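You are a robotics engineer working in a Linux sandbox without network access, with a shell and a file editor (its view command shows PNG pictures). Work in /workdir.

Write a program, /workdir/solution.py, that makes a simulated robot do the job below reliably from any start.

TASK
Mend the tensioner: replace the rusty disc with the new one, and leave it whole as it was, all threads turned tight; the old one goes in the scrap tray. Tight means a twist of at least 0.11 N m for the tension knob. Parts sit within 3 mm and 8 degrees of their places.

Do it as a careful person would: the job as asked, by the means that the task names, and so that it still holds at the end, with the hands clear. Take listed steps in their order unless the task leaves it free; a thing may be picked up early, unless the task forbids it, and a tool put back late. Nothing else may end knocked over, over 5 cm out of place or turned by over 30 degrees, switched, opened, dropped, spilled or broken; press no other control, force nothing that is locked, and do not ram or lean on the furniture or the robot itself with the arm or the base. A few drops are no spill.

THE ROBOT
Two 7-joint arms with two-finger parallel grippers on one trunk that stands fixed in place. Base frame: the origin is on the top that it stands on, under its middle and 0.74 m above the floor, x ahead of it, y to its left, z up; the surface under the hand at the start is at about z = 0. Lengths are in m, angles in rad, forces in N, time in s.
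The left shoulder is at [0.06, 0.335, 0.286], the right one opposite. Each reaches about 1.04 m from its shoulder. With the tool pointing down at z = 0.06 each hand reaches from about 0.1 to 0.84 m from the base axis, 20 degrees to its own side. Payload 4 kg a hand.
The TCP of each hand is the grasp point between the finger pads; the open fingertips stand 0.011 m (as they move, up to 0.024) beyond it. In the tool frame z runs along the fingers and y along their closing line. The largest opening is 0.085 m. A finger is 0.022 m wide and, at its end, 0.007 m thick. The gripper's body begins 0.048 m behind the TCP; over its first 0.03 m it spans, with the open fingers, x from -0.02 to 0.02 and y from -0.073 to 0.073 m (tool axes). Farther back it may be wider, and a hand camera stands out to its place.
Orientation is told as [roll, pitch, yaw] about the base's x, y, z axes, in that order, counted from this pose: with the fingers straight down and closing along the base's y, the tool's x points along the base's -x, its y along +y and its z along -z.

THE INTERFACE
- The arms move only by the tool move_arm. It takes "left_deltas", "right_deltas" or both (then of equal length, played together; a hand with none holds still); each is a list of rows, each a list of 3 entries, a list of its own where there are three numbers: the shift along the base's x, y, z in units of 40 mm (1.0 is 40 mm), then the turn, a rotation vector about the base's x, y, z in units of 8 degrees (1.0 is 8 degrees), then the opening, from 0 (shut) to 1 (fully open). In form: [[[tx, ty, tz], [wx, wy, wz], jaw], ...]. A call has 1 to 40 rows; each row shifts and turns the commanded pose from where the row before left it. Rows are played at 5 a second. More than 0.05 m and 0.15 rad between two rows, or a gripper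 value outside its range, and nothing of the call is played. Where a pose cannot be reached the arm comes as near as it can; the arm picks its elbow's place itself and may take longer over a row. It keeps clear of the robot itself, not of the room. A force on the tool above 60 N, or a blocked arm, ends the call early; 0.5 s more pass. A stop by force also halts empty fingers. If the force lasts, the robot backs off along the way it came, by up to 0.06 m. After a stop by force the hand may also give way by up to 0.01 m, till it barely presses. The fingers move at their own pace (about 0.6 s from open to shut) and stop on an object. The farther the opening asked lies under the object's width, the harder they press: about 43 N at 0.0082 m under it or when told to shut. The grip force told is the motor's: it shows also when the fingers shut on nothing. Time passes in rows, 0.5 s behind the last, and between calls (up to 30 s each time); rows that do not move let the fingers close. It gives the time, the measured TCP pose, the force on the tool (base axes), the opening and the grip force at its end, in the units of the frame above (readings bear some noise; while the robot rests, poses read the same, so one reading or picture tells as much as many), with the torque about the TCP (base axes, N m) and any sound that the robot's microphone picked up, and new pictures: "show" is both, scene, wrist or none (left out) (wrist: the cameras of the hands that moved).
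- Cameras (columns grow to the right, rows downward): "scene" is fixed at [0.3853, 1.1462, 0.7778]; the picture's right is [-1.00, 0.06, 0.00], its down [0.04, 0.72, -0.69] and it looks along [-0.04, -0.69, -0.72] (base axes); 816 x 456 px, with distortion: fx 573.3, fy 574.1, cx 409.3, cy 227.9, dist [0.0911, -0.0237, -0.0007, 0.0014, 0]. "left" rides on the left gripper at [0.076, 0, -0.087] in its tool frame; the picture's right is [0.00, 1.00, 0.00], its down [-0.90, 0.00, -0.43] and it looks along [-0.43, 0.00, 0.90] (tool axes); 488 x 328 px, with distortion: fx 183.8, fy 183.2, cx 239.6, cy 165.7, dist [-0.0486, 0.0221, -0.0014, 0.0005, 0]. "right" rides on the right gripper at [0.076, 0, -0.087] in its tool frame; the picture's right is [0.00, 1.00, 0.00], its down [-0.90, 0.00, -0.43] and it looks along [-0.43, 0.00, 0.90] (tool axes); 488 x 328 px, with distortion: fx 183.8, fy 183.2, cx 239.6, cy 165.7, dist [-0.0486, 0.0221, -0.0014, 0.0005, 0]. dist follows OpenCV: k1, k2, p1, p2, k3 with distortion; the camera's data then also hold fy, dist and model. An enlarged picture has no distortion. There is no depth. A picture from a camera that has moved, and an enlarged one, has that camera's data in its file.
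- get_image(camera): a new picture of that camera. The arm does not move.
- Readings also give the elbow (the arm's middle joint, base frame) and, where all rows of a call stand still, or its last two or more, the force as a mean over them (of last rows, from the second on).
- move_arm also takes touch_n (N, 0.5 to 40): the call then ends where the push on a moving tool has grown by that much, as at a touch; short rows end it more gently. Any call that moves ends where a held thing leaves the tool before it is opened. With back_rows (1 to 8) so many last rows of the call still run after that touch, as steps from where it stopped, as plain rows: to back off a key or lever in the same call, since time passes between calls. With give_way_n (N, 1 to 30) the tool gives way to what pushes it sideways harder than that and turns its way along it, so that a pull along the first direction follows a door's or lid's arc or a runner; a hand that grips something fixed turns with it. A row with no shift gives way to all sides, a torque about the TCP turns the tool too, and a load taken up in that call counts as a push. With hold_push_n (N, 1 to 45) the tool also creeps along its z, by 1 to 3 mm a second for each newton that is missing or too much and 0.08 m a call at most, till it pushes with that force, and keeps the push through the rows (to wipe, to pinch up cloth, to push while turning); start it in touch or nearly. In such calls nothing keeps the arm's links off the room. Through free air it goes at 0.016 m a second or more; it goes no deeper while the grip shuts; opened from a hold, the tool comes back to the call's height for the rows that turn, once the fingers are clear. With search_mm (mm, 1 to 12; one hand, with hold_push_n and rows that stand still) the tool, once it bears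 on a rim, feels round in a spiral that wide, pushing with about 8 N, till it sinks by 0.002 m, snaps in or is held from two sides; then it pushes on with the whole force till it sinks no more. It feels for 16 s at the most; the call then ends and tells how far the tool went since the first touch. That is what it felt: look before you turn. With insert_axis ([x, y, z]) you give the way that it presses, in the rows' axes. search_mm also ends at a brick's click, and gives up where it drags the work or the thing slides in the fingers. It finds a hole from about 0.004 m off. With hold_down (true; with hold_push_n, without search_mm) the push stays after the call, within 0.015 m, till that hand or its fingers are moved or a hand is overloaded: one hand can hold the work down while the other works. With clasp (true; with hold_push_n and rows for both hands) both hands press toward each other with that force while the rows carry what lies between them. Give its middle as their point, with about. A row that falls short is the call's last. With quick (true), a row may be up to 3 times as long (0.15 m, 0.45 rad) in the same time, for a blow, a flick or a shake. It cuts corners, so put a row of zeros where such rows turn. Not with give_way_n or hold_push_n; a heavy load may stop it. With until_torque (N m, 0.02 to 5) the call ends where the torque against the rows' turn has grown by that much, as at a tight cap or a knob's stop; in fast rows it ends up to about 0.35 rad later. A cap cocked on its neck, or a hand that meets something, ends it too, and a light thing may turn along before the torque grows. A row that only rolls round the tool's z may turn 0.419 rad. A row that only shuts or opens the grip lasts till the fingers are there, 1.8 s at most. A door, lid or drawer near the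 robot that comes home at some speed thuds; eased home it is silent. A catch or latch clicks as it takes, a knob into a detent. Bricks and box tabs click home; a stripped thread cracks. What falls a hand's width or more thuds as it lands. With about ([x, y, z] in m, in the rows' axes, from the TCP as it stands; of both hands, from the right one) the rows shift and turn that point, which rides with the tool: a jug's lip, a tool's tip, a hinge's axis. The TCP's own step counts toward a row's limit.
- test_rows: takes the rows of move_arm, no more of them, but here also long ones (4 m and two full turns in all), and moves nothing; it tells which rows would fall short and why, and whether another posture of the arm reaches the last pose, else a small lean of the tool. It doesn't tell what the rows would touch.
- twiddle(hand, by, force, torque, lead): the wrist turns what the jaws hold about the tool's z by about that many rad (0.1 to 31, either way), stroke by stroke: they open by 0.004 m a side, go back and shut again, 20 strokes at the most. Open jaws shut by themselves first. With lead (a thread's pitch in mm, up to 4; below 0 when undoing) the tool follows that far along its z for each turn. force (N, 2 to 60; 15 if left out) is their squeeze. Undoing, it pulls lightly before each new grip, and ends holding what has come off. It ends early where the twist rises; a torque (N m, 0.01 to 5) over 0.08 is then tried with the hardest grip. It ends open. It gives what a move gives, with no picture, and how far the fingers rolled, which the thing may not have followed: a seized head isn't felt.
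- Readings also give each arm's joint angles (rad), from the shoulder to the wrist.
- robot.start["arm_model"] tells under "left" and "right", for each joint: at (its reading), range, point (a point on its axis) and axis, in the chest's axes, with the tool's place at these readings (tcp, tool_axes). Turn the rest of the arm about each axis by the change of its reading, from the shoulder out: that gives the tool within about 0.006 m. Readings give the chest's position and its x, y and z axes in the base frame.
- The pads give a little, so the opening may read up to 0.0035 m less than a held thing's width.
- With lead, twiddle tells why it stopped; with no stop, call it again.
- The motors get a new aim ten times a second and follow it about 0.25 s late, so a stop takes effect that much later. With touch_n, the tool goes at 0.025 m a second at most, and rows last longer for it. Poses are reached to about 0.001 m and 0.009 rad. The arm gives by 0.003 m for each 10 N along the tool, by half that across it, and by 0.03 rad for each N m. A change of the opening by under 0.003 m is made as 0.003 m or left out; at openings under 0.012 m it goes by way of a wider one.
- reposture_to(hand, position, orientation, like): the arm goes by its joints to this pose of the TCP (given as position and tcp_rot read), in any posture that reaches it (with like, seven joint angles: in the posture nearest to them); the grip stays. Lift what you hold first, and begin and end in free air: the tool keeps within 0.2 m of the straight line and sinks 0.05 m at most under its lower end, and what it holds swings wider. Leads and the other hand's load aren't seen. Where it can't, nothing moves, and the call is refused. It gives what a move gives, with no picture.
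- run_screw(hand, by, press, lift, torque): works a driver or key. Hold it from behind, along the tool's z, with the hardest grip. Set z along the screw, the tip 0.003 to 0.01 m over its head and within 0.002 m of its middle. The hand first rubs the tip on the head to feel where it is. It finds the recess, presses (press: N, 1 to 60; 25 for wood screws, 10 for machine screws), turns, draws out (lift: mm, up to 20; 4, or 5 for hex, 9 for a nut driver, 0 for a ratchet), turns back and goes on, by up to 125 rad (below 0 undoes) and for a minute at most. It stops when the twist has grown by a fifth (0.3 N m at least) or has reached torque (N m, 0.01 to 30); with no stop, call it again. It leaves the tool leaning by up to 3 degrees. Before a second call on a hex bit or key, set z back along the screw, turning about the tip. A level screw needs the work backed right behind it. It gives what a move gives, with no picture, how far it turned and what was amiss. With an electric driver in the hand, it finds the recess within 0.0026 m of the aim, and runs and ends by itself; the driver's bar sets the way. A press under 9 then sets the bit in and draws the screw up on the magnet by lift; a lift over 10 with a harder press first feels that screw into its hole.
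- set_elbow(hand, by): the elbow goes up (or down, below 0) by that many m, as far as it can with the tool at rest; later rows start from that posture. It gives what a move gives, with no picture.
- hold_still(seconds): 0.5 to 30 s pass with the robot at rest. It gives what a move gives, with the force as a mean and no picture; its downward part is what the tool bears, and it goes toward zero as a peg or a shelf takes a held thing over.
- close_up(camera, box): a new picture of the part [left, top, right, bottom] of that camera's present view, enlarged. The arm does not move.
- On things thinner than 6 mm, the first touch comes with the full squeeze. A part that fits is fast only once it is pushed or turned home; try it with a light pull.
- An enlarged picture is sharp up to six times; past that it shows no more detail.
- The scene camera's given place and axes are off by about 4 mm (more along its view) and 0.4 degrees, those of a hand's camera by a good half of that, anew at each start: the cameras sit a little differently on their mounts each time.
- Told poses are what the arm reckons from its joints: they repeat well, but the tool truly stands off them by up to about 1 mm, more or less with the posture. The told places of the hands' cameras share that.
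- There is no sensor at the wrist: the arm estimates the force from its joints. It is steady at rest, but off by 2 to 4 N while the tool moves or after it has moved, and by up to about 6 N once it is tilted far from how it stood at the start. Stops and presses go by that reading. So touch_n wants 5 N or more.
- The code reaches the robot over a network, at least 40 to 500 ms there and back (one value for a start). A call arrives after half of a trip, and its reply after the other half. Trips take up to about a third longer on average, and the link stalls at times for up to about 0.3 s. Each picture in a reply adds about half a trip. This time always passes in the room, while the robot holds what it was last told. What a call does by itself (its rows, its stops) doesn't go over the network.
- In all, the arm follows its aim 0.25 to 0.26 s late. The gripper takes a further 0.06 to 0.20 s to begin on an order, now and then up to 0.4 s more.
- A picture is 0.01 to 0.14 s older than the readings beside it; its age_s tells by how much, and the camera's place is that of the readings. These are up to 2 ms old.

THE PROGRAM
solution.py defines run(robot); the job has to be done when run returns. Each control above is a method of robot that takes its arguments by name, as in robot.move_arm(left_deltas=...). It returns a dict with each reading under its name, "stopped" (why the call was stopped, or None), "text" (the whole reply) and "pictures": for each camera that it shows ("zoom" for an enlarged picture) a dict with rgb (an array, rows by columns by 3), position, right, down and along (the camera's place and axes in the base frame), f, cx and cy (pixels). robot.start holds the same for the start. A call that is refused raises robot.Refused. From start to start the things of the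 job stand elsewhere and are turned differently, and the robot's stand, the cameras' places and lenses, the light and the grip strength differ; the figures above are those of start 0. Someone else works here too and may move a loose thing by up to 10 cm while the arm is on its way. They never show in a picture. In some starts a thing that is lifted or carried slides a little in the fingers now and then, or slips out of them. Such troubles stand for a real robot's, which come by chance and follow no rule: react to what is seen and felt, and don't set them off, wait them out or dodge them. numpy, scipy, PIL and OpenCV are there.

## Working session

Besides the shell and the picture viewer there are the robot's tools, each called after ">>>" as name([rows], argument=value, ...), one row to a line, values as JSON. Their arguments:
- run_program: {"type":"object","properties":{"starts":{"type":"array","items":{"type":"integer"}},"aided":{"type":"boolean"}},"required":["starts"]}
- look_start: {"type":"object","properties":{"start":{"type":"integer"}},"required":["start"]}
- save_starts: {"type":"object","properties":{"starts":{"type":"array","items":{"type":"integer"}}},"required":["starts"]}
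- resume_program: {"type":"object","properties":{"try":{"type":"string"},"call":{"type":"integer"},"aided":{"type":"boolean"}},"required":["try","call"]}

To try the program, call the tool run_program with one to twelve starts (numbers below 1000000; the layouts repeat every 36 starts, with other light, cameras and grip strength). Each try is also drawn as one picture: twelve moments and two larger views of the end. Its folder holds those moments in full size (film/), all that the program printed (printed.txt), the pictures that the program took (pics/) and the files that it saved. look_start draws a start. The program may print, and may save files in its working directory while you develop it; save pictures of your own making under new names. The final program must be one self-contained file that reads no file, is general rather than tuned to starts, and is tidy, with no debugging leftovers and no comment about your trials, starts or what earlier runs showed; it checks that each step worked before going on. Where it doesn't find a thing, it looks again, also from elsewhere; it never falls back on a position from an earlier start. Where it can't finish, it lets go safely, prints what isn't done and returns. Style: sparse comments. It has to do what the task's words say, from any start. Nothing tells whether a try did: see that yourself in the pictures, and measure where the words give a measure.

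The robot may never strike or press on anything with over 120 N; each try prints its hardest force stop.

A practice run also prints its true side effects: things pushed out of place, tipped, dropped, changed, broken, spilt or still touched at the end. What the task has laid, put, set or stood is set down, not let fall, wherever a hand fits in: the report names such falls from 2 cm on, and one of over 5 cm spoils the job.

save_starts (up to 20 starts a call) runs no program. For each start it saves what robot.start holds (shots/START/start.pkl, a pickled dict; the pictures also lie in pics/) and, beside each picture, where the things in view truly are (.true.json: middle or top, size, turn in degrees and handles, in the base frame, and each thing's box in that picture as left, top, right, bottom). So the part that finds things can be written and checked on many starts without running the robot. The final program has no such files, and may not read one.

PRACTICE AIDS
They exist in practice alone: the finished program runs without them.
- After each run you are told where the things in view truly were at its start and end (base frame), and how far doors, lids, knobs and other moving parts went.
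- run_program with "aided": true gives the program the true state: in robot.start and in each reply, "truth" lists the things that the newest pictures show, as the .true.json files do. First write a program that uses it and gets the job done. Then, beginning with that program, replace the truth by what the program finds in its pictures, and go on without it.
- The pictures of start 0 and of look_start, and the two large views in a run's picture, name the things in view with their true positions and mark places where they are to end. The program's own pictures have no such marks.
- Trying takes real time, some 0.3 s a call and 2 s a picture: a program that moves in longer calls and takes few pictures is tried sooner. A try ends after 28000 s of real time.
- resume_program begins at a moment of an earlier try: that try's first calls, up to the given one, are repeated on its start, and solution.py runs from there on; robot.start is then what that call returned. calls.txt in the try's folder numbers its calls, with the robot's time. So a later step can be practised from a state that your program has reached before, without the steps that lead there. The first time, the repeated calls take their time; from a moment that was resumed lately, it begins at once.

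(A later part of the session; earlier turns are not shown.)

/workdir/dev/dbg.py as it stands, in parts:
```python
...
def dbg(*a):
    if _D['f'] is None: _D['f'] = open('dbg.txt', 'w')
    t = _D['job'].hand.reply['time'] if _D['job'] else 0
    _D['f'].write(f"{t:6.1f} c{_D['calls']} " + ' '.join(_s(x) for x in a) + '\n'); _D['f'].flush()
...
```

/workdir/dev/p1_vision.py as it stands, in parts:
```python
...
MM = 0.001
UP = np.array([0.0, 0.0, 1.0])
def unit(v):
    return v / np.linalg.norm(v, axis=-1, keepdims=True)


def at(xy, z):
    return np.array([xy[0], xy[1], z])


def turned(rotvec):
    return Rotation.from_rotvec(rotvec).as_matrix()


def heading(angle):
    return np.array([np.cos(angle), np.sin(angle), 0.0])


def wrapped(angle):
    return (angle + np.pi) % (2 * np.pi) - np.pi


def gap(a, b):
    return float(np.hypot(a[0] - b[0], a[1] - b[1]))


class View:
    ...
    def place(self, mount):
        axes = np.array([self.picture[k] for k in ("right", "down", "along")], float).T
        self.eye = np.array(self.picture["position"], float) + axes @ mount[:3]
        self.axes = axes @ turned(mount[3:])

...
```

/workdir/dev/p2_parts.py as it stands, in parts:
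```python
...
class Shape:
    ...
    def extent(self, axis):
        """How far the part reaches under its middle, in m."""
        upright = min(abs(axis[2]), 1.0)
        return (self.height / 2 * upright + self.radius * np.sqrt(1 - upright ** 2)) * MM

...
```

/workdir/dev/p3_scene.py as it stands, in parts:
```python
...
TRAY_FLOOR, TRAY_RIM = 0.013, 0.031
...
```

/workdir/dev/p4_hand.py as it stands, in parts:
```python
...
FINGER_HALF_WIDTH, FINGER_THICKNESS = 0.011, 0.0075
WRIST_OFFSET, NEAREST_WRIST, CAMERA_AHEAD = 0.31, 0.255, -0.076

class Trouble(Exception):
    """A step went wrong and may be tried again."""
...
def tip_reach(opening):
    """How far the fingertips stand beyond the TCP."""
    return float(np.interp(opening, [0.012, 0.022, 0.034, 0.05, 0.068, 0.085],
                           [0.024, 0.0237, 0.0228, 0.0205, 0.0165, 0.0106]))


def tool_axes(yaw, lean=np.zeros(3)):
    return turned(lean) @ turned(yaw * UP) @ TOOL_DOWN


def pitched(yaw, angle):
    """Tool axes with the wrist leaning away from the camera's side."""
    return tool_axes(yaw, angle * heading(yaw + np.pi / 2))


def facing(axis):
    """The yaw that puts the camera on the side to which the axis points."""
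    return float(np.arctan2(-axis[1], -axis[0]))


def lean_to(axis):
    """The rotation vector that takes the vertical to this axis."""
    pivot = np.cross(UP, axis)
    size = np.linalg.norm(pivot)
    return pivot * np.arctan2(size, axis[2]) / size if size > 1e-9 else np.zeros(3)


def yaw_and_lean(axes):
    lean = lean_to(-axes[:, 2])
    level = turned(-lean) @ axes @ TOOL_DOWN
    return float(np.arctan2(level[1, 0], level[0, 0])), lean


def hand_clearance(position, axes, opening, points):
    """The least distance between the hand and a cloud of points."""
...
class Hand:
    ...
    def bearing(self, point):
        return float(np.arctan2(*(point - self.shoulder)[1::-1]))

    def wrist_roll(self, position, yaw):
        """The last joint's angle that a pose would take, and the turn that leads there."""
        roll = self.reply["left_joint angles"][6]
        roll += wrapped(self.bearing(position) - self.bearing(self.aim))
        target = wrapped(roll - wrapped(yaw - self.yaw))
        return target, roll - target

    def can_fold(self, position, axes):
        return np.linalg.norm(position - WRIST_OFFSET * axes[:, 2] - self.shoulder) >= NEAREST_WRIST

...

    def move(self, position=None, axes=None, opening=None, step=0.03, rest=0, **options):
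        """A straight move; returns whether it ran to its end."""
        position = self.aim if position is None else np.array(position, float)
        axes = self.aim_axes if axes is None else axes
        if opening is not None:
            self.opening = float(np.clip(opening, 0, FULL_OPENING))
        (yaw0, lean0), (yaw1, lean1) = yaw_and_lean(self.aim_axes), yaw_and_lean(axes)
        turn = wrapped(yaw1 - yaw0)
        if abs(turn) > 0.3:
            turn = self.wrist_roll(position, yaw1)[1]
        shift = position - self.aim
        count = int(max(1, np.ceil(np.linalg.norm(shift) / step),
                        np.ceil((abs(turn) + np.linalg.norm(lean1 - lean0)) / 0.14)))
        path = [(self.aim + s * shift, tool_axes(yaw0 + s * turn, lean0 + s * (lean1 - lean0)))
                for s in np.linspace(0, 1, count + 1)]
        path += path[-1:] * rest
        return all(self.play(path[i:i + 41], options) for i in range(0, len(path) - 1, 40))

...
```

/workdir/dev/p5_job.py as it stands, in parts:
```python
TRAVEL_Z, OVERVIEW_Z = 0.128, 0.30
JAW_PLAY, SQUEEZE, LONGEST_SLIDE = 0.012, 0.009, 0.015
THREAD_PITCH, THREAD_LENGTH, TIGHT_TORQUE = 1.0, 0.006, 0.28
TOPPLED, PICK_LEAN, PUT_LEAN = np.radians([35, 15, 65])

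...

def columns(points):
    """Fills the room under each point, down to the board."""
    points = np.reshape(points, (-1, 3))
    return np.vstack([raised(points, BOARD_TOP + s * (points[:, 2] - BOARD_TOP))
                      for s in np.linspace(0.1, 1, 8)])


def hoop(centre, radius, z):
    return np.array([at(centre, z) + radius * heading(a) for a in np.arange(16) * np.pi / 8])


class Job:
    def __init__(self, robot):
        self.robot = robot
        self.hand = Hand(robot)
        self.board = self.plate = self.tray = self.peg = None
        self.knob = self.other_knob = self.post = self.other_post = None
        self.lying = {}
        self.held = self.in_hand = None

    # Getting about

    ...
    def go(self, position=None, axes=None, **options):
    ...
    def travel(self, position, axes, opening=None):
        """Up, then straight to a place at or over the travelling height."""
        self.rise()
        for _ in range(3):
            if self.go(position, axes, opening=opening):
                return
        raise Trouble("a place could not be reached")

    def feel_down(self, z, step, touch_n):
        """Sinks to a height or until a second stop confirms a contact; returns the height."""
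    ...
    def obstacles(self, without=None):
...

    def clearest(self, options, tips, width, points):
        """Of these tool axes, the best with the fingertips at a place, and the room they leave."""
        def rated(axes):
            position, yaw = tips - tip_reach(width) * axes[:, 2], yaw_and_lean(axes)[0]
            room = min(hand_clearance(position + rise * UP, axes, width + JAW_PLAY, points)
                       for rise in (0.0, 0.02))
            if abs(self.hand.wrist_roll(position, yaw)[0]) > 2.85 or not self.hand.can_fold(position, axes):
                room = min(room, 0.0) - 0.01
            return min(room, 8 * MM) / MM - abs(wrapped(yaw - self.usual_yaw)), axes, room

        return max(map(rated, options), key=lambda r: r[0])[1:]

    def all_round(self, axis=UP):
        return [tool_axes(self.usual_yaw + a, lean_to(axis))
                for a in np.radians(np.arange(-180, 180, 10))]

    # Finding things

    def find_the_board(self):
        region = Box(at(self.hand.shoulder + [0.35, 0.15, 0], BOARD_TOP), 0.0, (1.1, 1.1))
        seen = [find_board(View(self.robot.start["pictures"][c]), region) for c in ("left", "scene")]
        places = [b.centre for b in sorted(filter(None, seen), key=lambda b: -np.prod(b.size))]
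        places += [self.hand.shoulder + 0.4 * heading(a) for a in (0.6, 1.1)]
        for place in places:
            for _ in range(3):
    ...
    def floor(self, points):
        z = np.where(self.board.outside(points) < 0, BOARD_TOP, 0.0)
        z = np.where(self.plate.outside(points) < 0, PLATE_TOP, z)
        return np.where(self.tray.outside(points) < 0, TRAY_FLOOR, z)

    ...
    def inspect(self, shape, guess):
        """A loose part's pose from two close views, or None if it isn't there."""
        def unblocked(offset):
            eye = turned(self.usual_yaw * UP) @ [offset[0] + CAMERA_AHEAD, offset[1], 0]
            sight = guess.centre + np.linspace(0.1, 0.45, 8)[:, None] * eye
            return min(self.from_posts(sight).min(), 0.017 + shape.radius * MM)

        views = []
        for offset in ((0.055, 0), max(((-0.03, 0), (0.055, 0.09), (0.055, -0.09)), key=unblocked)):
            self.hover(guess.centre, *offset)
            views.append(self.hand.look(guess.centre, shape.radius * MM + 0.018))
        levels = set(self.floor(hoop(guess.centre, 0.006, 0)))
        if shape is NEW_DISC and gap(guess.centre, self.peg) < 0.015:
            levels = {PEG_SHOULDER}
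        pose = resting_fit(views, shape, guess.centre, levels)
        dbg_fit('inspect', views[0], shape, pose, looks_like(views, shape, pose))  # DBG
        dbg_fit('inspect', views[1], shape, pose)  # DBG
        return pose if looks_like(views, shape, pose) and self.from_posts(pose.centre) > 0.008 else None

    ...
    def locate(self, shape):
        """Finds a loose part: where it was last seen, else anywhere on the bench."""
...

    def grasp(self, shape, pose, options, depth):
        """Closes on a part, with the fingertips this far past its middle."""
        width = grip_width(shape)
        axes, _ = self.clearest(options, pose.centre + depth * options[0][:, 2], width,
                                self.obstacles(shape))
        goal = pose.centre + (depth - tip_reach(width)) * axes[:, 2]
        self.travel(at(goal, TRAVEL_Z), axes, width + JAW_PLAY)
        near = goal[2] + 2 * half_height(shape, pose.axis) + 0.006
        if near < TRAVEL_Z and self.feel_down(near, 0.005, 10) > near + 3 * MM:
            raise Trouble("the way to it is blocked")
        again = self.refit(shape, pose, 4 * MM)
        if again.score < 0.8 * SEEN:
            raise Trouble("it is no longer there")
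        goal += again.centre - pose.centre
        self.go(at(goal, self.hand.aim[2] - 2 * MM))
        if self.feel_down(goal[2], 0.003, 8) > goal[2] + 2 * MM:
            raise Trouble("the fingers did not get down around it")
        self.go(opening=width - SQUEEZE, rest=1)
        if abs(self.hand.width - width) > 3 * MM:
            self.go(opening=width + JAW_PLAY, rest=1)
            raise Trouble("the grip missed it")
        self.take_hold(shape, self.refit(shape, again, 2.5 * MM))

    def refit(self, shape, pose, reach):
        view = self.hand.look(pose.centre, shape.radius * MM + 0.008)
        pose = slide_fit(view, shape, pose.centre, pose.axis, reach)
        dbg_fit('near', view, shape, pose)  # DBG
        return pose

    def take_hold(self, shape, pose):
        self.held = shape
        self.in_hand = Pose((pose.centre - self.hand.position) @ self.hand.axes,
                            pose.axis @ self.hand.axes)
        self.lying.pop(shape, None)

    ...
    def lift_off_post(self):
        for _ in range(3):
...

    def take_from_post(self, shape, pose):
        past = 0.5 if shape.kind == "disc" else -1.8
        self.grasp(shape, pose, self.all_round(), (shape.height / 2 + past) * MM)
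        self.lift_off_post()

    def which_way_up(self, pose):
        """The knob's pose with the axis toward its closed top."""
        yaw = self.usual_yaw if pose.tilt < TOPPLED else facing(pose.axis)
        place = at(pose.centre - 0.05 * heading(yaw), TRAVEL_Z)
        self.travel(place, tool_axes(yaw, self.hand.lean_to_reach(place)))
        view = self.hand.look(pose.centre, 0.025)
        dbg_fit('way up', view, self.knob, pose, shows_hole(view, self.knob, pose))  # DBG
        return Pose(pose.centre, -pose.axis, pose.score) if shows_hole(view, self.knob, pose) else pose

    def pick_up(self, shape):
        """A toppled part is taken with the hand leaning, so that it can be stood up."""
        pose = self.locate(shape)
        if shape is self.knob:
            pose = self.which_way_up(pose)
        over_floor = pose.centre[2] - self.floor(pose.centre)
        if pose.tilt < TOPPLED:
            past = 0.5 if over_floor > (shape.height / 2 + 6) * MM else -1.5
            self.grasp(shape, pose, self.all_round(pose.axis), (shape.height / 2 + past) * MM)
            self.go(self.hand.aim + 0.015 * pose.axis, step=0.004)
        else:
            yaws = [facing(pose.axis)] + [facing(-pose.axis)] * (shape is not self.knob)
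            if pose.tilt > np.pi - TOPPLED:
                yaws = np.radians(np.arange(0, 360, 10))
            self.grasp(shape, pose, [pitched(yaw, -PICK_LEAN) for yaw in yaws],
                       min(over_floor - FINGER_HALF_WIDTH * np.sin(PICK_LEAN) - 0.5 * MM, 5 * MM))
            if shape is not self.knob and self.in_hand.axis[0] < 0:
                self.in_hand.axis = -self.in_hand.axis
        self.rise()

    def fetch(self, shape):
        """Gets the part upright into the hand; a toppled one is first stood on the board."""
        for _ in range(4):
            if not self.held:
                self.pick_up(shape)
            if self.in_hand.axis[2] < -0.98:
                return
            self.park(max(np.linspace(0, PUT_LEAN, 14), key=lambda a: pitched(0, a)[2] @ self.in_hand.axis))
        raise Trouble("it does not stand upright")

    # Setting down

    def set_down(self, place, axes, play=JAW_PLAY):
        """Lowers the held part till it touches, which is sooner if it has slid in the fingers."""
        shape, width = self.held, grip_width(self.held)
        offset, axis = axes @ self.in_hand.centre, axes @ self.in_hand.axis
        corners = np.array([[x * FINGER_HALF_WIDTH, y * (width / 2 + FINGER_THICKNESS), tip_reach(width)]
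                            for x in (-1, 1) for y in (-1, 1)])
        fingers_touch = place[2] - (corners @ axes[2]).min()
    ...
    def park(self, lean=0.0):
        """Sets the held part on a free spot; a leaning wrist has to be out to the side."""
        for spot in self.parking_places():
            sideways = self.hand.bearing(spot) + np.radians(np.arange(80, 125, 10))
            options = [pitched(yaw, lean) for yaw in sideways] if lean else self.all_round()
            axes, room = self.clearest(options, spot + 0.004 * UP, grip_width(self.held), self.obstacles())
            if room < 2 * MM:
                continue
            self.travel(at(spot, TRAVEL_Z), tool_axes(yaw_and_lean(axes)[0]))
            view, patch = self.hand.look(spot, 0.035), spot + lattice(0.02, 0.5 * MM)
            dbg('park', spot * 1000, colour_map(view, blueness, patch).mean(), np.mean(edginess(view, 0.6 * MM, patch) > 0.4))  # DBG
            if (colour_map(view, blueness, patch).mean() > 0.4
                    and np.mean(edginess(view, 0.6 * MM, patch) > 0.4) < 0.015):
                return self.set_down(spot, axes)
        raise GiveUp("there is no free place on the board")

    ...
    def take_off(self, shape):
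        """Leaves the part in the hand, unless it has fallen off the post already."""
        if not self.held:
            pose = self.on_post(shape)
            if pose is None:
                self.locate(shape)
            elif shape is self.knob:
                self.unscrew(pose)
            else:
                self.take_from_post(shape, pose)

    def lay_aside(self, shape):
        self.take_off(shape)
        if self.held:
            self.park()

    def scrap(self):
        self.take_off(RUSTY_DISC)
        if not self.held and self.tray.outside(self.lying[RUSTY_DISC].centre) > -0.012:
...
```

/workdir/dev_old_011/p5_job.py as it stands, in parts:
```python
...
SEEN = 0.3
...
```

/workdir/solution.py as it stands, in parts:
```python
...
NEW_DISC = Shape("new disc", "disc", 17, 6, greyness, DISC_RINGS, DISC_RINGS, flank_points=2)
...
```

```bash
cd /workdir && python3 - <<'EOF'
import re
def rep(a,b):
    global t
    assert t.count(a)==1,(t.count(a),a)
    t=t.replace(a,b)
def between(a,b,new):
    global t
    i=t.index(a); j=t.index(b,i); t=t[:i]+new+t[j:]

p='dev/p4_hand.py'; t=open(p).read()
rep("WRIST_OFFSET, NEAREST_WRIST, CAMERA_AHEAD = 0.31, 0.255, -0.076","CAMERA_AHEAD = -0.076\nUPPER_ARM, FOREARM, WRIST_TO_TCP, NEAREST_WRIST, WRIST_BEND = 0.421, 0.315, 0.31, 0.255, 1.95")
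between("    def can_fold(","    def move(",'''    def can_reach(self, position, axes):
        """Whether elbow and wrist can bend as far as the pose needs, with the elbow up."""
        wrist = position - WRIST_TO_TCP * axes[:, 2] - self.shoulder
        span = np.linalg.norm(wrist)
        if not NEAREST_WRIST <= span < UPPER_ARM + FOREARM - 0.015:
            return False
        dip = np.arccos((span ** 2 + FOREARM ** 2 - UPPER_ARM ** 2) / (2 * span * FOREARM))
        forearm = turned(dip * unit(np.cross(UP, wrist))) @ unit(wrist)
        return forearm @ axes[:, 2] > np.cos(WRIST_BEND)

    def lean_to_reach(self, position):
        """The least lean, inward near the shoulder and outward far from it, that reaches a place."""
        pivot = heading(self.bearing(position) + np.pi / 2)
        leans = (np.radians(degrees) * pivot for degrees in sorted(range(-39, 40), key=abs))
        return next((lean for lean in leans if self.can_reach(position, tool_axes(0.0, lean))), 0 * pivot)

''')
open(p,'w').write(t)

p='dev/p5_job.py'; t=open(p).read()
between("JAW_PLAY, SQUEEZE","THREAD_PITCH","JAW_PLAY, LEAST_PLAY, SQUEEZE, LONGEST_SLIDE = 0.012, 0.006, 0.009, 0.015\n")
between("TOPPLED, PICK_LEAN","def columns(",'''TOPPLED, PUT_LEAN, PICK_LEANS = np.radians(30), np.radians(65), np.radians([35, 20, 0])


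@dataclass
class Approach:
    """A way to hold the hand with its fingertips at a place; merit counts like mm of room."""

    axes: np.ndarray
    tips: np.ndarray
    merit: float = 0.0

    def resembles(self, other):
        return gap(self.tips, other.tips) < 0.01 and np.trace(self.axes.T @ other.axes) > 2.85


''')
t=re.sub(r"grip_width\(([\w.]+)\)",r"\1.width",t)
t=re.sub(r"half_height\(([\w.]+), ([\w.]+)\)",r"\1.extent(\2)",t)
rep("        self.held = self.in_hand = None\n","        self.held = self.in_hand = None\n        self.failed_grips = []\n")
rep('''        parts += [hoop(p.centre, s.radius * MM, p.centre[2] + s.extent(p.axis))
                  for s, p in self.lying.items() if s is not without]''','''        parts += [hoop(p.centre, np.hypot(s.radius, s.height / 2 * np.sin(p.tilt)) * MM,
                       p.centre[2] + s.extent(p.axis))
                  for s, p in self.lying.items() if s is not without]''')
between("    def clearest(","    # Finding things",'''    def clearest(self, options, shape, points):
        """The best of these approaches to a part, and the room that it leaves."""
        def rated(option):
            position = option.tips - tip_reach(shape.width) * option.axes[:, 2]
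            room = min(hand_clearance(position + rise * UP, option.axes, shape.width + LEAST_PLAY, points)
                       for rise in (0.0, 0.02))
            roll = self.hand.wrist_roll(position, yaw_and_lean(option.axes)[0])[0]
            if abs(roll) > 2.85 or not all(self.hand.can_reach(p, option.axes)
                                           for p in (position, at(position, TRAVEL_Z))):
                room = min(room, 0.0) - 0.02
            return min(room / MM, 11) + option.merit, option, room

        return max(map(rated, options), key=lambda r: r[0])[1:]

    def all_round(self, tips, axis=UP):
        return [Approach(tool_axes(self.usual_yaw + a, lean_to(axis)), tips, -abs(a))
                for a in np.radians(np.arange(-180, 180, 10))]

''')
between("    def grasp(","    def refit(",'''    def grasp(self, shape, pose, options):
        """Closes on a part, by an approach that has not failed here before."""
        fresh = [o for o in options if not any(map(o.resembles, self.failed_grips))]
        approach, room = self.clearest(fresh or options, shape, self.obstacles(shape))
        self.failed_grips.append(approach)
        opening = shape.width + np.clip(LEAST_PLAY + 2 * (room - 2 * MM), LEAST_PLAY, JAW_PLAY)
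        goal = approach.tips - tip_reach(shape.width) * approach.axes[:, 2]
        dbg('grasp', shape.name, 'room', room * 1000, 'opening', opening * 1000, 'fresh', len(fresh))  # DBG
        self.travel(at(goal, TRAVEL_Z), approach.axes, opening)
        near = goal[2] + 2 * shape.extent(pose.axis) + 0.006
        if near < TRAVEL_Z and self.feel_down(near, 0.005, 10) > near + 3 * MM:
            raise Trouble("the way to it is blocked")
        again = self.refit(shape, pose, 4 * MM)
        if again.score < 0.8 * SEEN:
            raise Trouble("it is no longer seen there")
        goal += again.centre - pose.centre
        self.go(at(goal, self.hand.aim[2] - 2 * MM))
        if self.feel_down(goal[2], 0.003, 8) > goal[2] + 2 * MM:
            raise Trouble("the fingers did not get down around it")
        self.go(opening=shape.width - SQUEEZE, rest=1)
        if abs(self.hand.width - shape.width) > 3 * MM:
            self.go(opening=opening, rest=1)
            raise Trouble("the grip missed it")
        self.failed_grips.clear()
        self.take_hold(shape, self.refit(shape, again, 2.5 * MM))

''')
between("    def take_from_post(","    def which_way_up(",'''    def take_upright(self, shape, pose, past):
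        """Grips along the part's axis, with the fingertips this many mm past its underside."""
        tips = pose.centre - (shape.height / 2 + past) * MM * pose.axis
        self.grasp(shape, pose, self.all_round(tips, pose.axis))

    def take_toppled(self, shape, pose):
        """Grips with the hand leaning toward the part's top, so that leaning back stands it up."""
        either_end = shape not in (self.knob, NEW_DISC)
        ways = [(facing(pose.axis), 8), (facing(-pose.axis), 8 * either_end)]
        if pose.tilt > np.pi - TOPPLED:
            ways = [(yaw, 0) for yaw in np.radians(np.arange(0, 360, 10))]
        options = []
        for lean in PICK_LEANS:
            # A corner of each fingertip goes down to just over the part's lowest point.
            drop, sin, cos = shape.extent(pose.axis) - 0.5 * MM, np.sin(lean), np.cos(lean)
            past = np.clip((drop - FINGER_HALF_WIDTH * sin) / cos, MM, 5 * MM)
            aside = min(0.0, (drop - past * cos) / max(sin, 1e-6) - FINGER_HALF_WIDTH)
            for yaw, merit in ways:
                axes = pitched(yaw, -lean)
                options.append(Approach(axes, pose.centre + axes @ [aside, 0, past],
                                        merit + 10 * lean - abs(wrapped(yaw - self.usual_yaw))))
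        self.grasp(shape, pose, options)
        if either_end and self.in_hand.axis @ [1, 0, -1] < 0:
            self.in_hand.axis = -self.in_hand.axis

''')
between("    def pick_up(","    # Setting down",'''    def pick_up(self, shape):
        pose = self.locate(shape)
        if shape is not NEW_DISC and pose.axis[2] < 0:
            pose.axis = -pose.axis
        if shape is self.knob:
            pose = self.which_way_up(pose)
        if pose.tilt < TOPPLED:
            on_peg = pose.centre[2] - shape.extent(pose.axis) > self.floor(pose.centre) + 6 * MM
            self.take_upright(shape, pose, 0.5 if on_peg else -1.5)
            self.go(self.hand.aim + 0.015 * pose.axis, step=0.004)
        else:
            self.take_toppled(shape, pose)
        self.rise()

    def fetch(self, shape):
        """Gets the part upright into the hand; a toppled one is first stood on the board."""
        for _ in range(5):
            if not self.held:
                self.pick_up(shape)
            if self.in_hand.axis[2] < -0.995:
                return
            self.park(max(np.linspace(0, PUT_LEAN, 14), key=lambda a: pitched(0, a)[2] @ self.in_hand.axis))
        raise Trouble("it does not stand upright")

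''')
rep('''            sideways = self.hand.bearing(spot) + np.radians(np.arange(80, 125, 10))
            options = [pitched(yaw, lean) for yaw in sideways] if lean else self.all_round()
            axes, room = self.clearest(options, spot + 0.004 * UP, self.held.width, self.obstacles())
            if room < 2 * MM:
                continue
            self.travel(at(spot, TRAVEL_Z), tool_axes(yaw_and_lean(axes)[0]))
''','''            tips = spot + 0.004 * UP
            sideways = [Approach(pitched(self.hand.bearing(spot) + a, lean), tips)
                        for a in np.radians([100, 90, 110, 80, 120])]
            approach, room = self.clearest(sideways if lean else self.all_round(tips),
                                           self.held, self.obstacles())
            if room < 5 * MM:
                continue
            self.travel(at(spot, TRAVEL_Z), tool_axes(yaw_and_lean(approach.axes)[0]))
''')
rep("return self.set_down(spot, axes)","return self.set_down(spot, approach.axes)")
rep('''        place, width = at(self.tray.centre, TRAY_FLOOR), self.held.width
        axis = turned(self.hand.lean_to_reach(place + tip_reach(width) * UP)) @ UP
        axes, _ = self.clearest(self.all_round(axis), place + 0.005 * UP, width, self.obstacles())
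        self.set_down(place, axes, 0.008)
''','''        place = at(self.tray.centre, TRAY_FLOOR)
        axis = turned(self.hand.lean_to_reach(place + tip_reach(self.held.width) * UP)) @ UP
        approach, _ = self.clearest(self.all_round(place + 0.005 * UP, axis), self.held, self.obstacles())
        self.set_down(place, approach.axes, 0.008)
''')
rep('''                self.take_from_post(shape, pose)
''','''                self.take_upright(shape, pose, 0.5 if shape.kind == "disc" else -1.8)
                self.lift_off_post()
''')
rep('''        self.take_off(shape)
        if self.held:
            self.park()
''','''        self.take_off(shape)
        if not self.held and gap(self.lying[shape].centre, self.post) < 0.045:
            self.fetch(shape)
        if self.held:
            self.park()
''')
rep("        levels = set(self.floor(hoop(guess.centre, 0.006, 0)))","        levels = set(self.floor(hoop(guess.centre, max(0.006, 0.7 * shape.radius * MM), 0)))")
rep("tries=6","tries=8")
open(p,'w').write(t)
EOF
grep -n "can_fold\|grip_width\|half_height\|WRIST_OFFSET" dev/p*.py; sed -n '/def which_way_up/,/def pick_up/p;/def let_go/,/def lift_off/p' dev/p5_job.py
```

```text
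dev/p4_hand.py:97:        return self.reply["left_grip_width"]
    def let_go(self, play=JAW_PLAY):
        width, self.held = self.held.width, None
        self.go(opening=width + play, rest=1)

    def lift_off_post(self):
    def which_way_up(self, pose):
        """The knob's pose with the axis toward its closed top."""
        yaw = self.usual_yaw if pose.tilt < TOPPLED else facing(pose.axis)
        place = at(pose.centre - 0.05 * heading(yaw), TRAVEL_Z)
        self.travel(place, tool_axes(yaw, self.hand.lean_to_reach(place)))
        view = self.hand.look(pose.centre, 0.025)
        dbg_fit('way up', view, self.knob, pose, shows_hole(view, self.knob, pose))  # DBG
        return Pose(pose.centre, -pose.axis, pose.score) if shows_hole(view, self.knob, pose) else pose

    def pick_up(self, shape):
```

```bash
cd /workdir && ls && ls dev && wc -l dev/p*.py && cat dev/build.py && cat dev/h_drop.py
```

```text
dev
dev_old_011
dev_old_014
mont.py
mont2.py
pics
runs
shots
show.py
solution.py
start0
base.py
build.py
dbg.py
dims.py
fv.py
h2.py
h3.py
h_drop.py
h_leaf.py
h_topple.py
lib.py
p1_vision.py
p2_parts.py
p3_scene.py
p4_hand.py
p5_job.py
sheet.py
t1.py
t2.py
t3.py
t4.py
t5.py
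v1.py
  192 dev/p1_vision.py
  122 dev/p2_parts.py
  239 dev/p3_scene.py
  193 dev/p4_hand.py
  639 dev/p5_job.py
 1385 total
import glob,sys,re
src=''.join(open(f).read() for f in sorted(glob.glob('dev/p[0-9]_*.py')))
if len(sys.argv)>1 and sys.argv[1]=='final':
    src=''.join(l for l in src.splitlines(True) if not l.rstrip().endswith('# DBG'))
else:
    src+=open('dev/dbg.py').read()+'\nSTATES={}\n'
    import base64
    for f in sys.argv[1:]: src+=('\nSTATES[%r]=%r\n'%(f,base64.b64encode(open(f,'rb').read())) if f.endswith('.z') else open(f).read())
compile(src,'solution.py','exec'); open('solution.py','w').write(src); print(len(src.splitlines()),'lines')

DROP_SEED = 1
def run(robot):
    job = Job(robot)
    dbg_start(job)
    rng = np.random.default_rng([DROP_SEED, int(abs(robot.start['left_position'][0] * 1e5)), int(robot.start['pictures']['left']['rgb'].sum() % 10007)])
    plan = dict(left=None, count={}, watch=None, step=None)
    take, play, pic = job.take_hold, job.hand.play, globals()['dbg_picture']
    names = {'new disc': 'disc', 'collar': 'pressure collar', 'spring': 'tension spring', 'red knob': 'tension knob', 'green knob': 'tension knob', 'rusty disc': 'rusty disc'}
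    def take_hold(shape, pose):
        take(shape, pose)
        first = plan['step'] not in plan['count']
        plan['count'][plan['step']] = 1
        plan['left'] = rng.uniform(0.05, 0.22) if first else None
    def new_play(path, options):
        h = job.hand
        if job.held and plan['left'] is not None:
            d = np.cumsum([np.linalg.norm(b[0] - a[0]) for a, b in zip(path, path[1:])])
            k = int(np.searchsorted(d, plan['left']))
            plan['left'] -= d[-1]
            if k < len(d):
                plan['left'] = None
                path = path[:k + 2]
                rows = [[((b[0] - a[0]) / 0.04).tolist(), (Rotation.from_matrix(b[1] @ a[1].T).as_rotvec() / np.radians(8)).tolist(), h.opening / FULL_OPENING] for a, b in zip(path, path[1:])]
                for r in rows[-2:]: r[2] = (h.opening + 0.016) / FULL_OPENING
                rows += [[[0, 0, 0], [0, 0, 0], rows[-1][2]]] * 3 + [[[0, 0, 0], [0, 0, 0], h.opening / FULL_OPENING]] * 3
                h.reply = h.robot.move_arm(left_deltas=rows)
                h.aim, h.aim_axes = path[-1]
                dbg('DROP', job.held.name, h.position * 1000, 'from post %.0f' % (gap(h.position, job.post) * 1000))
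                plan['watch'] = job.held
                return False
        return play(path, options)
    def watch(h, reply):
        pic(h, reply)
        s = plan['watch']
        if s and _D['truth']:
            T = [t for t in _D['truth'] if t['name'] == names[s.name] and 'centre' in t and gap(t['centre'], job.other_post) > 0.004]
            if T:
                dbg('LANDED', s.name, T[0]['centre'], 'tilt', T[0]['tilt'], 'from post %.0f' % (gap(T[0]['centre'], job.post) * 1000))
                plan['watch'] = None
    job.take_hold, job.hand.play, globals()['dbg_picture'] = take_hold, new_play, watch
    steps = job.steps()[:-1] + [('putting on the knob', lambda: job.put_on(job.knob))]
    import builtins
    real, globals()['print'] = builtins.print, lambda *a: None
    try:
        job.attempt("finding the board", job.find_the_board)
        while steps:
            plan['step'] = steps[0][0]
            dbg_step(job, steps[0][0])
            job.attempt(*steps[0])
            steps.pop(0)
        real('all ok')
    except GiveUp as reason:
        real('GAVE UP', steps[0][0], reason)
    job.withdraw()
```

```bash
cd /workdir && cat dev/p1_vision.py dev/p2_parts.py
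```

```text
"""Mends the thread tensioner with the left arm, guided by its hand camera."""
from contextlib import suppress
from dataclasses import dataclass

import cv2
import numpy as np
from scipy import ndimage
from scipy.optimize import least_squares, minimize
from scipy.spatial.transform import Rotation

MM = 0.001
UP = np.array([0.0, 0.0, 1.0])


def unit(v):
    return v / np.linalg.norm(v, axis=-1, keepdims=True)


def at(xy, z):
    return np.array([xy[0], xy[1], z])


def turned(rotvec):
    return Rotation.from_rotvec(rotvec).as_matrix()


def heading(angle):
    return np.array([np.cos(angle), np.sin(angle), 0.0])


def wrapped(angle):
    return (angle + np.pi) % (2 * np.pi) - np.pi


def gap(a, b):
    return float(np.hypot(a[0] - b[0], a[1] - b[1]))


class View:
    """A picture with its camera; mount is the camera's shift and turn in its own axes."""

    def __init__(self, picture, mount=np.zeros(6), gains=np.ones(3)):
        self.picture = picture
        self.rgb = (picture["rgb"] * gains).astype(np.float32)
        self.focal = np.array([picture["f"], picture.get("fy", picture["f"])])
        self.middle = np.array([picture["cx"], picture["cy"]])
        self.dist = picture.get("dist")
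        self.tensors = {}
        self.place(mount)

    def place(self, mount):
        axes = np.array([self.picture[k] for k in ("right", "down", "along")], float).T
        self.eye = np.array(self.picture["position"], float) + axes @ mount[:3]
        self.axes = axes @ turned(mount[3:])

    def project(self, points):
        local = (points - self.eye) @ self.axes
        q = local[..., :2] / np.maximum(local[..., 2:], 1e-4)
        if self.dist is not None:
            k1, k2, p1, p2, k3 = self.dist
            x, y = np.moveaxis(np.clip(q, -2, 2), -1, 0)
            r2 = x * x + y * y
            k = 1 + r2 * (k1 + r2 * (k2 + r2 * k3))
            q = np.stack([x * k + 2 * p1 * x * y + p2 * (r2 + 2 * x * x),
                          y * k + 2 * p2 * x * y + p1 * (r2 + 2 * y * y)], -1)
        return q * self.focal + self.middle

    def sample(self, points, image=None):
        """Values at a 2-D array of points; NaN outside the picture."""
        uv = self.project(points).astype(np.float32)
        return cv2.remap(self.rgb if image is None else image, uv[..., 0], uv[..., 1],
                         cv2.INTER_LINEAR, borderMode=cv2.BORDER_CONSTANT,
                         borderValue=(np.nan,) * 4)

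    def pixels_per_m(self, point):
        return self.focal[0] / max((point - self.eye) @ self.axes[:, 2], 0.02)

    def tensor(self, channel, sigma):
        key = (channel, round(sigma, 1))
        if key not in self.tensors:
            image = cv2.GaussianBlur(channel(self.rgb), (0, 0), key[1])
            image = image.reshape(*image.shape[:2], -1)
            gy, gx = np.gradient(image * key[1] * 2.5, axis=(0, 1))
            self.tensors[key] = np.stack([(gx * gx).sum(-1), (gx * gy).sum(-1),
                                          (gy * gy).sum(-1)], -1).astype(np.float32)
        return self.tensors[key]


def shades(rgb):
    """Brightness and two colour contrasts, scaled so that a clear edge is about 1."""
    r, g, b = np.moveaxis(np.log(rgb + 20), -1, 0)
    return np.stack([(r + g + b) / 1.5, (r - g) * 3, (g - b) * 3], -1)


def ratios(rgb):
    r, g, b = np.moveaxis(np.log(np.maximum(rgb, 0) + 8), -1, 0)
    return r - g, g - b


def ramp(x, low, high):
    return np.clip((x - low) / (high - low), 0, 1)


def redness(rgb):
    rg, gb = ratios(rgb)
    return ramp(rg - 1.5 * np.maximum(gb, 0), 0.15, 0.6)


def greenness(rgb):
    rg, gb = ratios(rgb)
    return ramp(np.minimum(-rg, gb), 0.08, 0.35)


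def blueness(rgb):
    rg, gb = ratios(rgb)
    return ramp(-rg - gb, 0.04, 0.2) * ramp(-gb, 0.0, 0.06)


def rustiness(rgb):
    rg, gb = ratios(rgb)
    return ramp(rg, 0.25, 0.4) * ramp(gb, 0.08, 0.2) * ramp(rg - gb, -0.15, 0.0)


def brassiness(rgb):
    rg, gb = ratios(rgb)
    return ramp(gb - rg, 0.25, 0.5) * ramp(rg, 0.0, 0.1)


def greyness(rgb):
    rg, gb = ratios(rgb)
    return ramp(rg + gb, -0.2, -0.08) * ramp(-np.abs(rg) - np.abs(gb), -0.52, -0.38)


def dullness(rgb):
    """Grey that is not much brighter than its setting, unlike a label."""
    light = np.nan_to_num(rgb.sum(-1))
    return greyness(rgb) * ramp(-light / max(np.percentile(light, 60), 1), -1.7, -1.3)


def ring(centre, axis, radius, eye, side=0, count=64):
    """Points and tangents of a circle; side 1 keeps the arc toward the eye, -1 the other."""
    sight = eye - centre
    near = sight - axis * (sight @ axis)
    reach = np.linalg.norm(near)
    near = near / max(reach, 1e-9)
    across = np.cross(axis, near)
    half = np.arccos(min(1.0, radius / max(reach, 1e-9)))
    first, last = {0: (0, 2 * np.pi), 1: (-half, half), -1: (half, 2 * np.pi - half)}[side]
    n = count if side == 0 else count // 2
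    a = (first + (last - first) * (np.arange(n) + 0.5) / n)[:, None]
    return (centre + radius * (np.cos(a) * near + np.sin(a) * across),
            np.cos(a) * across - np.sin(a) * near)


def flanks(centre, axis, radius, length, eye, count):
    """Points and tangents of a cylinder's two side outlines."""
    sight = eye - centre
    near = sight - axis * (sight @ axis)
    reach = max(np.linalg.norm(near), 1e-9)
    near = near / reach
    c = min(1.0, radius / reach)
    along = np.linspace(-0.45, 0.45, count)[:, None] * length * axis
    points = [centre + along + radius * (c * near + s * np.sqrt(1 - c * c) * np.cross(axis, near))
              for s in (-1, 1)]
    return np.vstack(points), np.tile(axis, (2 * count, 1))


def joined(curves):
    return np.vstack([c[0] for c in curves]), np.vstack([c[1] for c in curves])


def edge_support(view, channel, blur, points, tangents, shifts=np.zeros((1, 3))):
    """How well the picture's edges follow the curve, for each shift of it (0 to 1)."""
    sigma = max(0.8, blur * view.pixels_per_m(points[0]))
    t = view.project(points + 1e-4 * tangents) - view.project(points)
    tx, ty = unit(t + 1e-12).T
    j = np.nan_to_num(view.sample(points + shifts[:, None], view.tensor(channel, sigma)))
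    normal = np.sqrt(np.abs(j[..., 0] * ty * ty - 2 * j[..., 1] * tx * ty + j[..., 2] * tx * tx))
    lengthwise = np.sqrt(np.abs(j[..., 0] * tx * tx + 2 * j[..., 1] * tx * ty + j[..., 2] * ty * ty))
    return (normal / (normal + 0.5) - 0.7 * lengthwise / (lengthwise + 0.5)).mean(-1)


def edginess(view, blur, points):
    """The strength of the picture's edges, of any direction, at a 2-D array of points."""
    sigma = max(0.8, blur * view.pixels_per_m(points.mean((0, 1))))
    j = np.nan_to_num(view.sample(points, view.tensor(shades, sigma)))
    return np.sqrt(j[..., 0] + j[..., 2])


def lattice(reach, step):
    s = np.arange(-round(reach / step), round(reach / step) + 1) * step
    return np.stack([*np.meshgrid(s, s), np.zeros((len(s),) * 2)], -1)


@dataclass(frozen=True)
class Shape:
    """A turned part, in mm. Rings are (radius, depth under the face, side)."""

    name: str
    kind: str
    radius: float
    height: float
    colour: object
    top: tuple
    bottom: tuple
    channel: object = shades
    blur: float = 0.2
    flank_points: int = 8

    @property
    def width(self):
        """Between the jaws, in m; they sink into the knob's flutes."""
        return 2 * (self.radius - 0.4 * (self.kind == "knob")) * MM

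    def extent(self, axis):
        """How far the part reaches under its middle, in m."""
        upright = min(abs(axis[2]), 1.0)
        return (self.height / 2 * upright + self.radius * np.sqrt(1 - upright ** 2)) * MM

    def outline(self, centre, axis, eye):
        facing_top = (eye - centre) @ axis >= 0
        axis = axis if facing_top else -axis
        face = centre + axis * self.height / 2 * MM
        curves = [ring(face - axis * depth * MM, axis, r * MM, eye, side)
                  for r, depth, side in (self.top if facing_top else self.bottom)]
        curves.append(flanks(centre, axis, self.radius * MM, self.height * MM, eye,
                             self.flank_points))
        return joined(curves)


DISC_TOP = ((17, 0, 0), (3.45, 0, 0), (9.5, 0, -1), (17, 4.4, 1))
DISC_BOTTOM = ((17, 1.6, -1), (3.45, 0, 0), (13, 0, 0), (17, 6, 1))
COLLAR_RINGS = ((10.9, 0.6, -1), (10.9, 0.8, 1), (3.4, 0, 0), (11, 7.8, 1))
SPRING_RINGS = ((6.85, 0.5, -1), (5.4, 0.8, 1), (6.85, 14.8, 1))
KNOB_TOP = ((13.4, 2.3, -1), (13.4, 15.8, 1))
KNOB_BOTTOM = ((13.4, 0.2, -1), (13.4, 13.7, 1))
POST_RINGS = ((1.95, 0, 0), (3, 1.6, -1))
RIM_RINGS = ((17, 0, 0), (17, 4.4, 1))
STAND_RINGS = ((15, 0, 0),)

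NEW_DISC = Shape("new disc", "disc", 17, 6, greyness, DISC_TOP, DISC_BOTTOM, flank_points=2)
RUSTY_DISC = Shape("rusty disc", "disc", 17, 6, rustiness, DISC_TOP, DISC_BOTTOM, flank_points=2)
COLLAR = Shape("collar", "collar", 11, 8, brassiness, COLLAR_RINGS, COLLAR_RINGS, flank_points=4)
SPRING = Shape("spring", "spring", 6.8, 15.4, dullness, SPRING_RINGS, SPRING_RINGS, blur=0.3, flank_points=16)
RED_KNOB = Shape("red knob", "knob", 13.4, 16, redness, KNOB_TOP, KNOB_BOTTOM, redness, 0.45)
GREEN_KNOB = Shape("green knob", "knob", 13.4, 16, greenness, KNOB_TOP, KNOB_BOTTOM, greenness, 0.45)
DISC_RIM = Shape("disc rim", "disc", 17, 6, greyness, RIM_RINGS, RIM_RINGS, flank_points=2)
STAND = Shape("stand", "stand", 15, 1, greyness, STAND_RINGS, STAND_RINGS, flank_points=1)
POST = Shape("post", "post", 3, 10, greyness, POST_RINGS, POST_RINGS, blur=0.15, flank_points=24)


@dataclass
class Pose:
    centre: np.ndarray
    axis: np.ndarray
    score: float = 0.0

    @property
    def tilt(self):
        return float(np.arccos(np.clip(self.axis[2], -1, 1)))


def slide_fit(view, shape, centre, axis=UP, reach=5 * MM):
    """The best place for the shape in the level plane through centre."""
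    centre = np.array(centre, float)
    coarse = max(0.6 * MM, 1.2 / view.pixels_per_m(centre))
    for blur, span, step in ((coarse, reach, coarse), (shape.blur * MM, 1.5 * coarse, coarse / 4),
                             (shape.blur * MM, coarse / 4, coarse / 16)):
        shifts = lattice(span, step).reshape(-1, 3)
        support = edge_support(view, shape.channel, blur, *shape.outline(centre, axis, view.eye),
                               shifts)
        centre = centre + shifts[support.argmax()]
    return Pose(centre, axis, float(support.max()))


def free_fit(views, shape, pose, tilts, lift=True):
    """Refines a pose; it may turn about the axes in tilts and, with lift, change its height."""
    sight = views[0].eye - pose.centre
    moves = np.array([[1, 0, 0], [0, 1, 0], 3 * sight / sight[2]][:3 if lift else 2]) * MM
    tilts = np.reshape(tilts, (-1, 3)) * 0.08

    def unpack(x):
        return pose.centre + x[:len(moves)] @ moves, turned(x[len(moves):] @ tilts) @ pose.axis

    def cost(x, blur):
        centre, axis = unpack(x)
        return -np.mean([edge_support(v, shape.channel, blur, *shape.outline(centre, axis, v.eye))[0]
                         for v in views])

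    x = np.zeros(len(moves) + len(tilts))
    for blur, size in ((0.6 * MM, 1.0), (shape.blur * MM, 0.4), (shape.blur * MM, 0.2)):
        simplex = np.vstack([x, x + size * np.eye(len(x))])
        found = minimize(cost, x, (blur,), "Nelder-Mead",
                         options={"initial_simplex": simplex, "xatol": 0.02, "fatol": 1e-4})
        x = found.x
    return Pose(*unpack(x), -found.fun)


def solve_mount(pictures, gains, shape, centre):
    """The hand camera's mounting error, from views of one part from all round."""
    views = [View(p, gains=gains) for p in pictures]
    marks = [v.project(slide_fit(v, shape, centre, reach=8 * MM).centre) for v in views]
    spread = np.array([2.5 * MM] * 3 + [0.004] * 3)

    def residuals(x):
        point = at(centre[:2] + x[6:] * MM, centre[2])
        for view in views:
            view.place(x[:6] * spread)
        misses = [(v.project(point) - m) / v.pixels_per_m(point) for v, m in zip(views, marks)]
        return np.concatenate([np.ravel(misses) / (0.15 * MM), x[:6]])

    found = least_squares(residuals, np.zeros(8), loss="soft_l1", f_scale=2.0)
    miss = np.abs(found.fun[:-6]).max() * 0.15 * MM
    return found.x[:6] * spread, at(centre[:2] + found.x[6:] * MM, centre[2]), miss
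```

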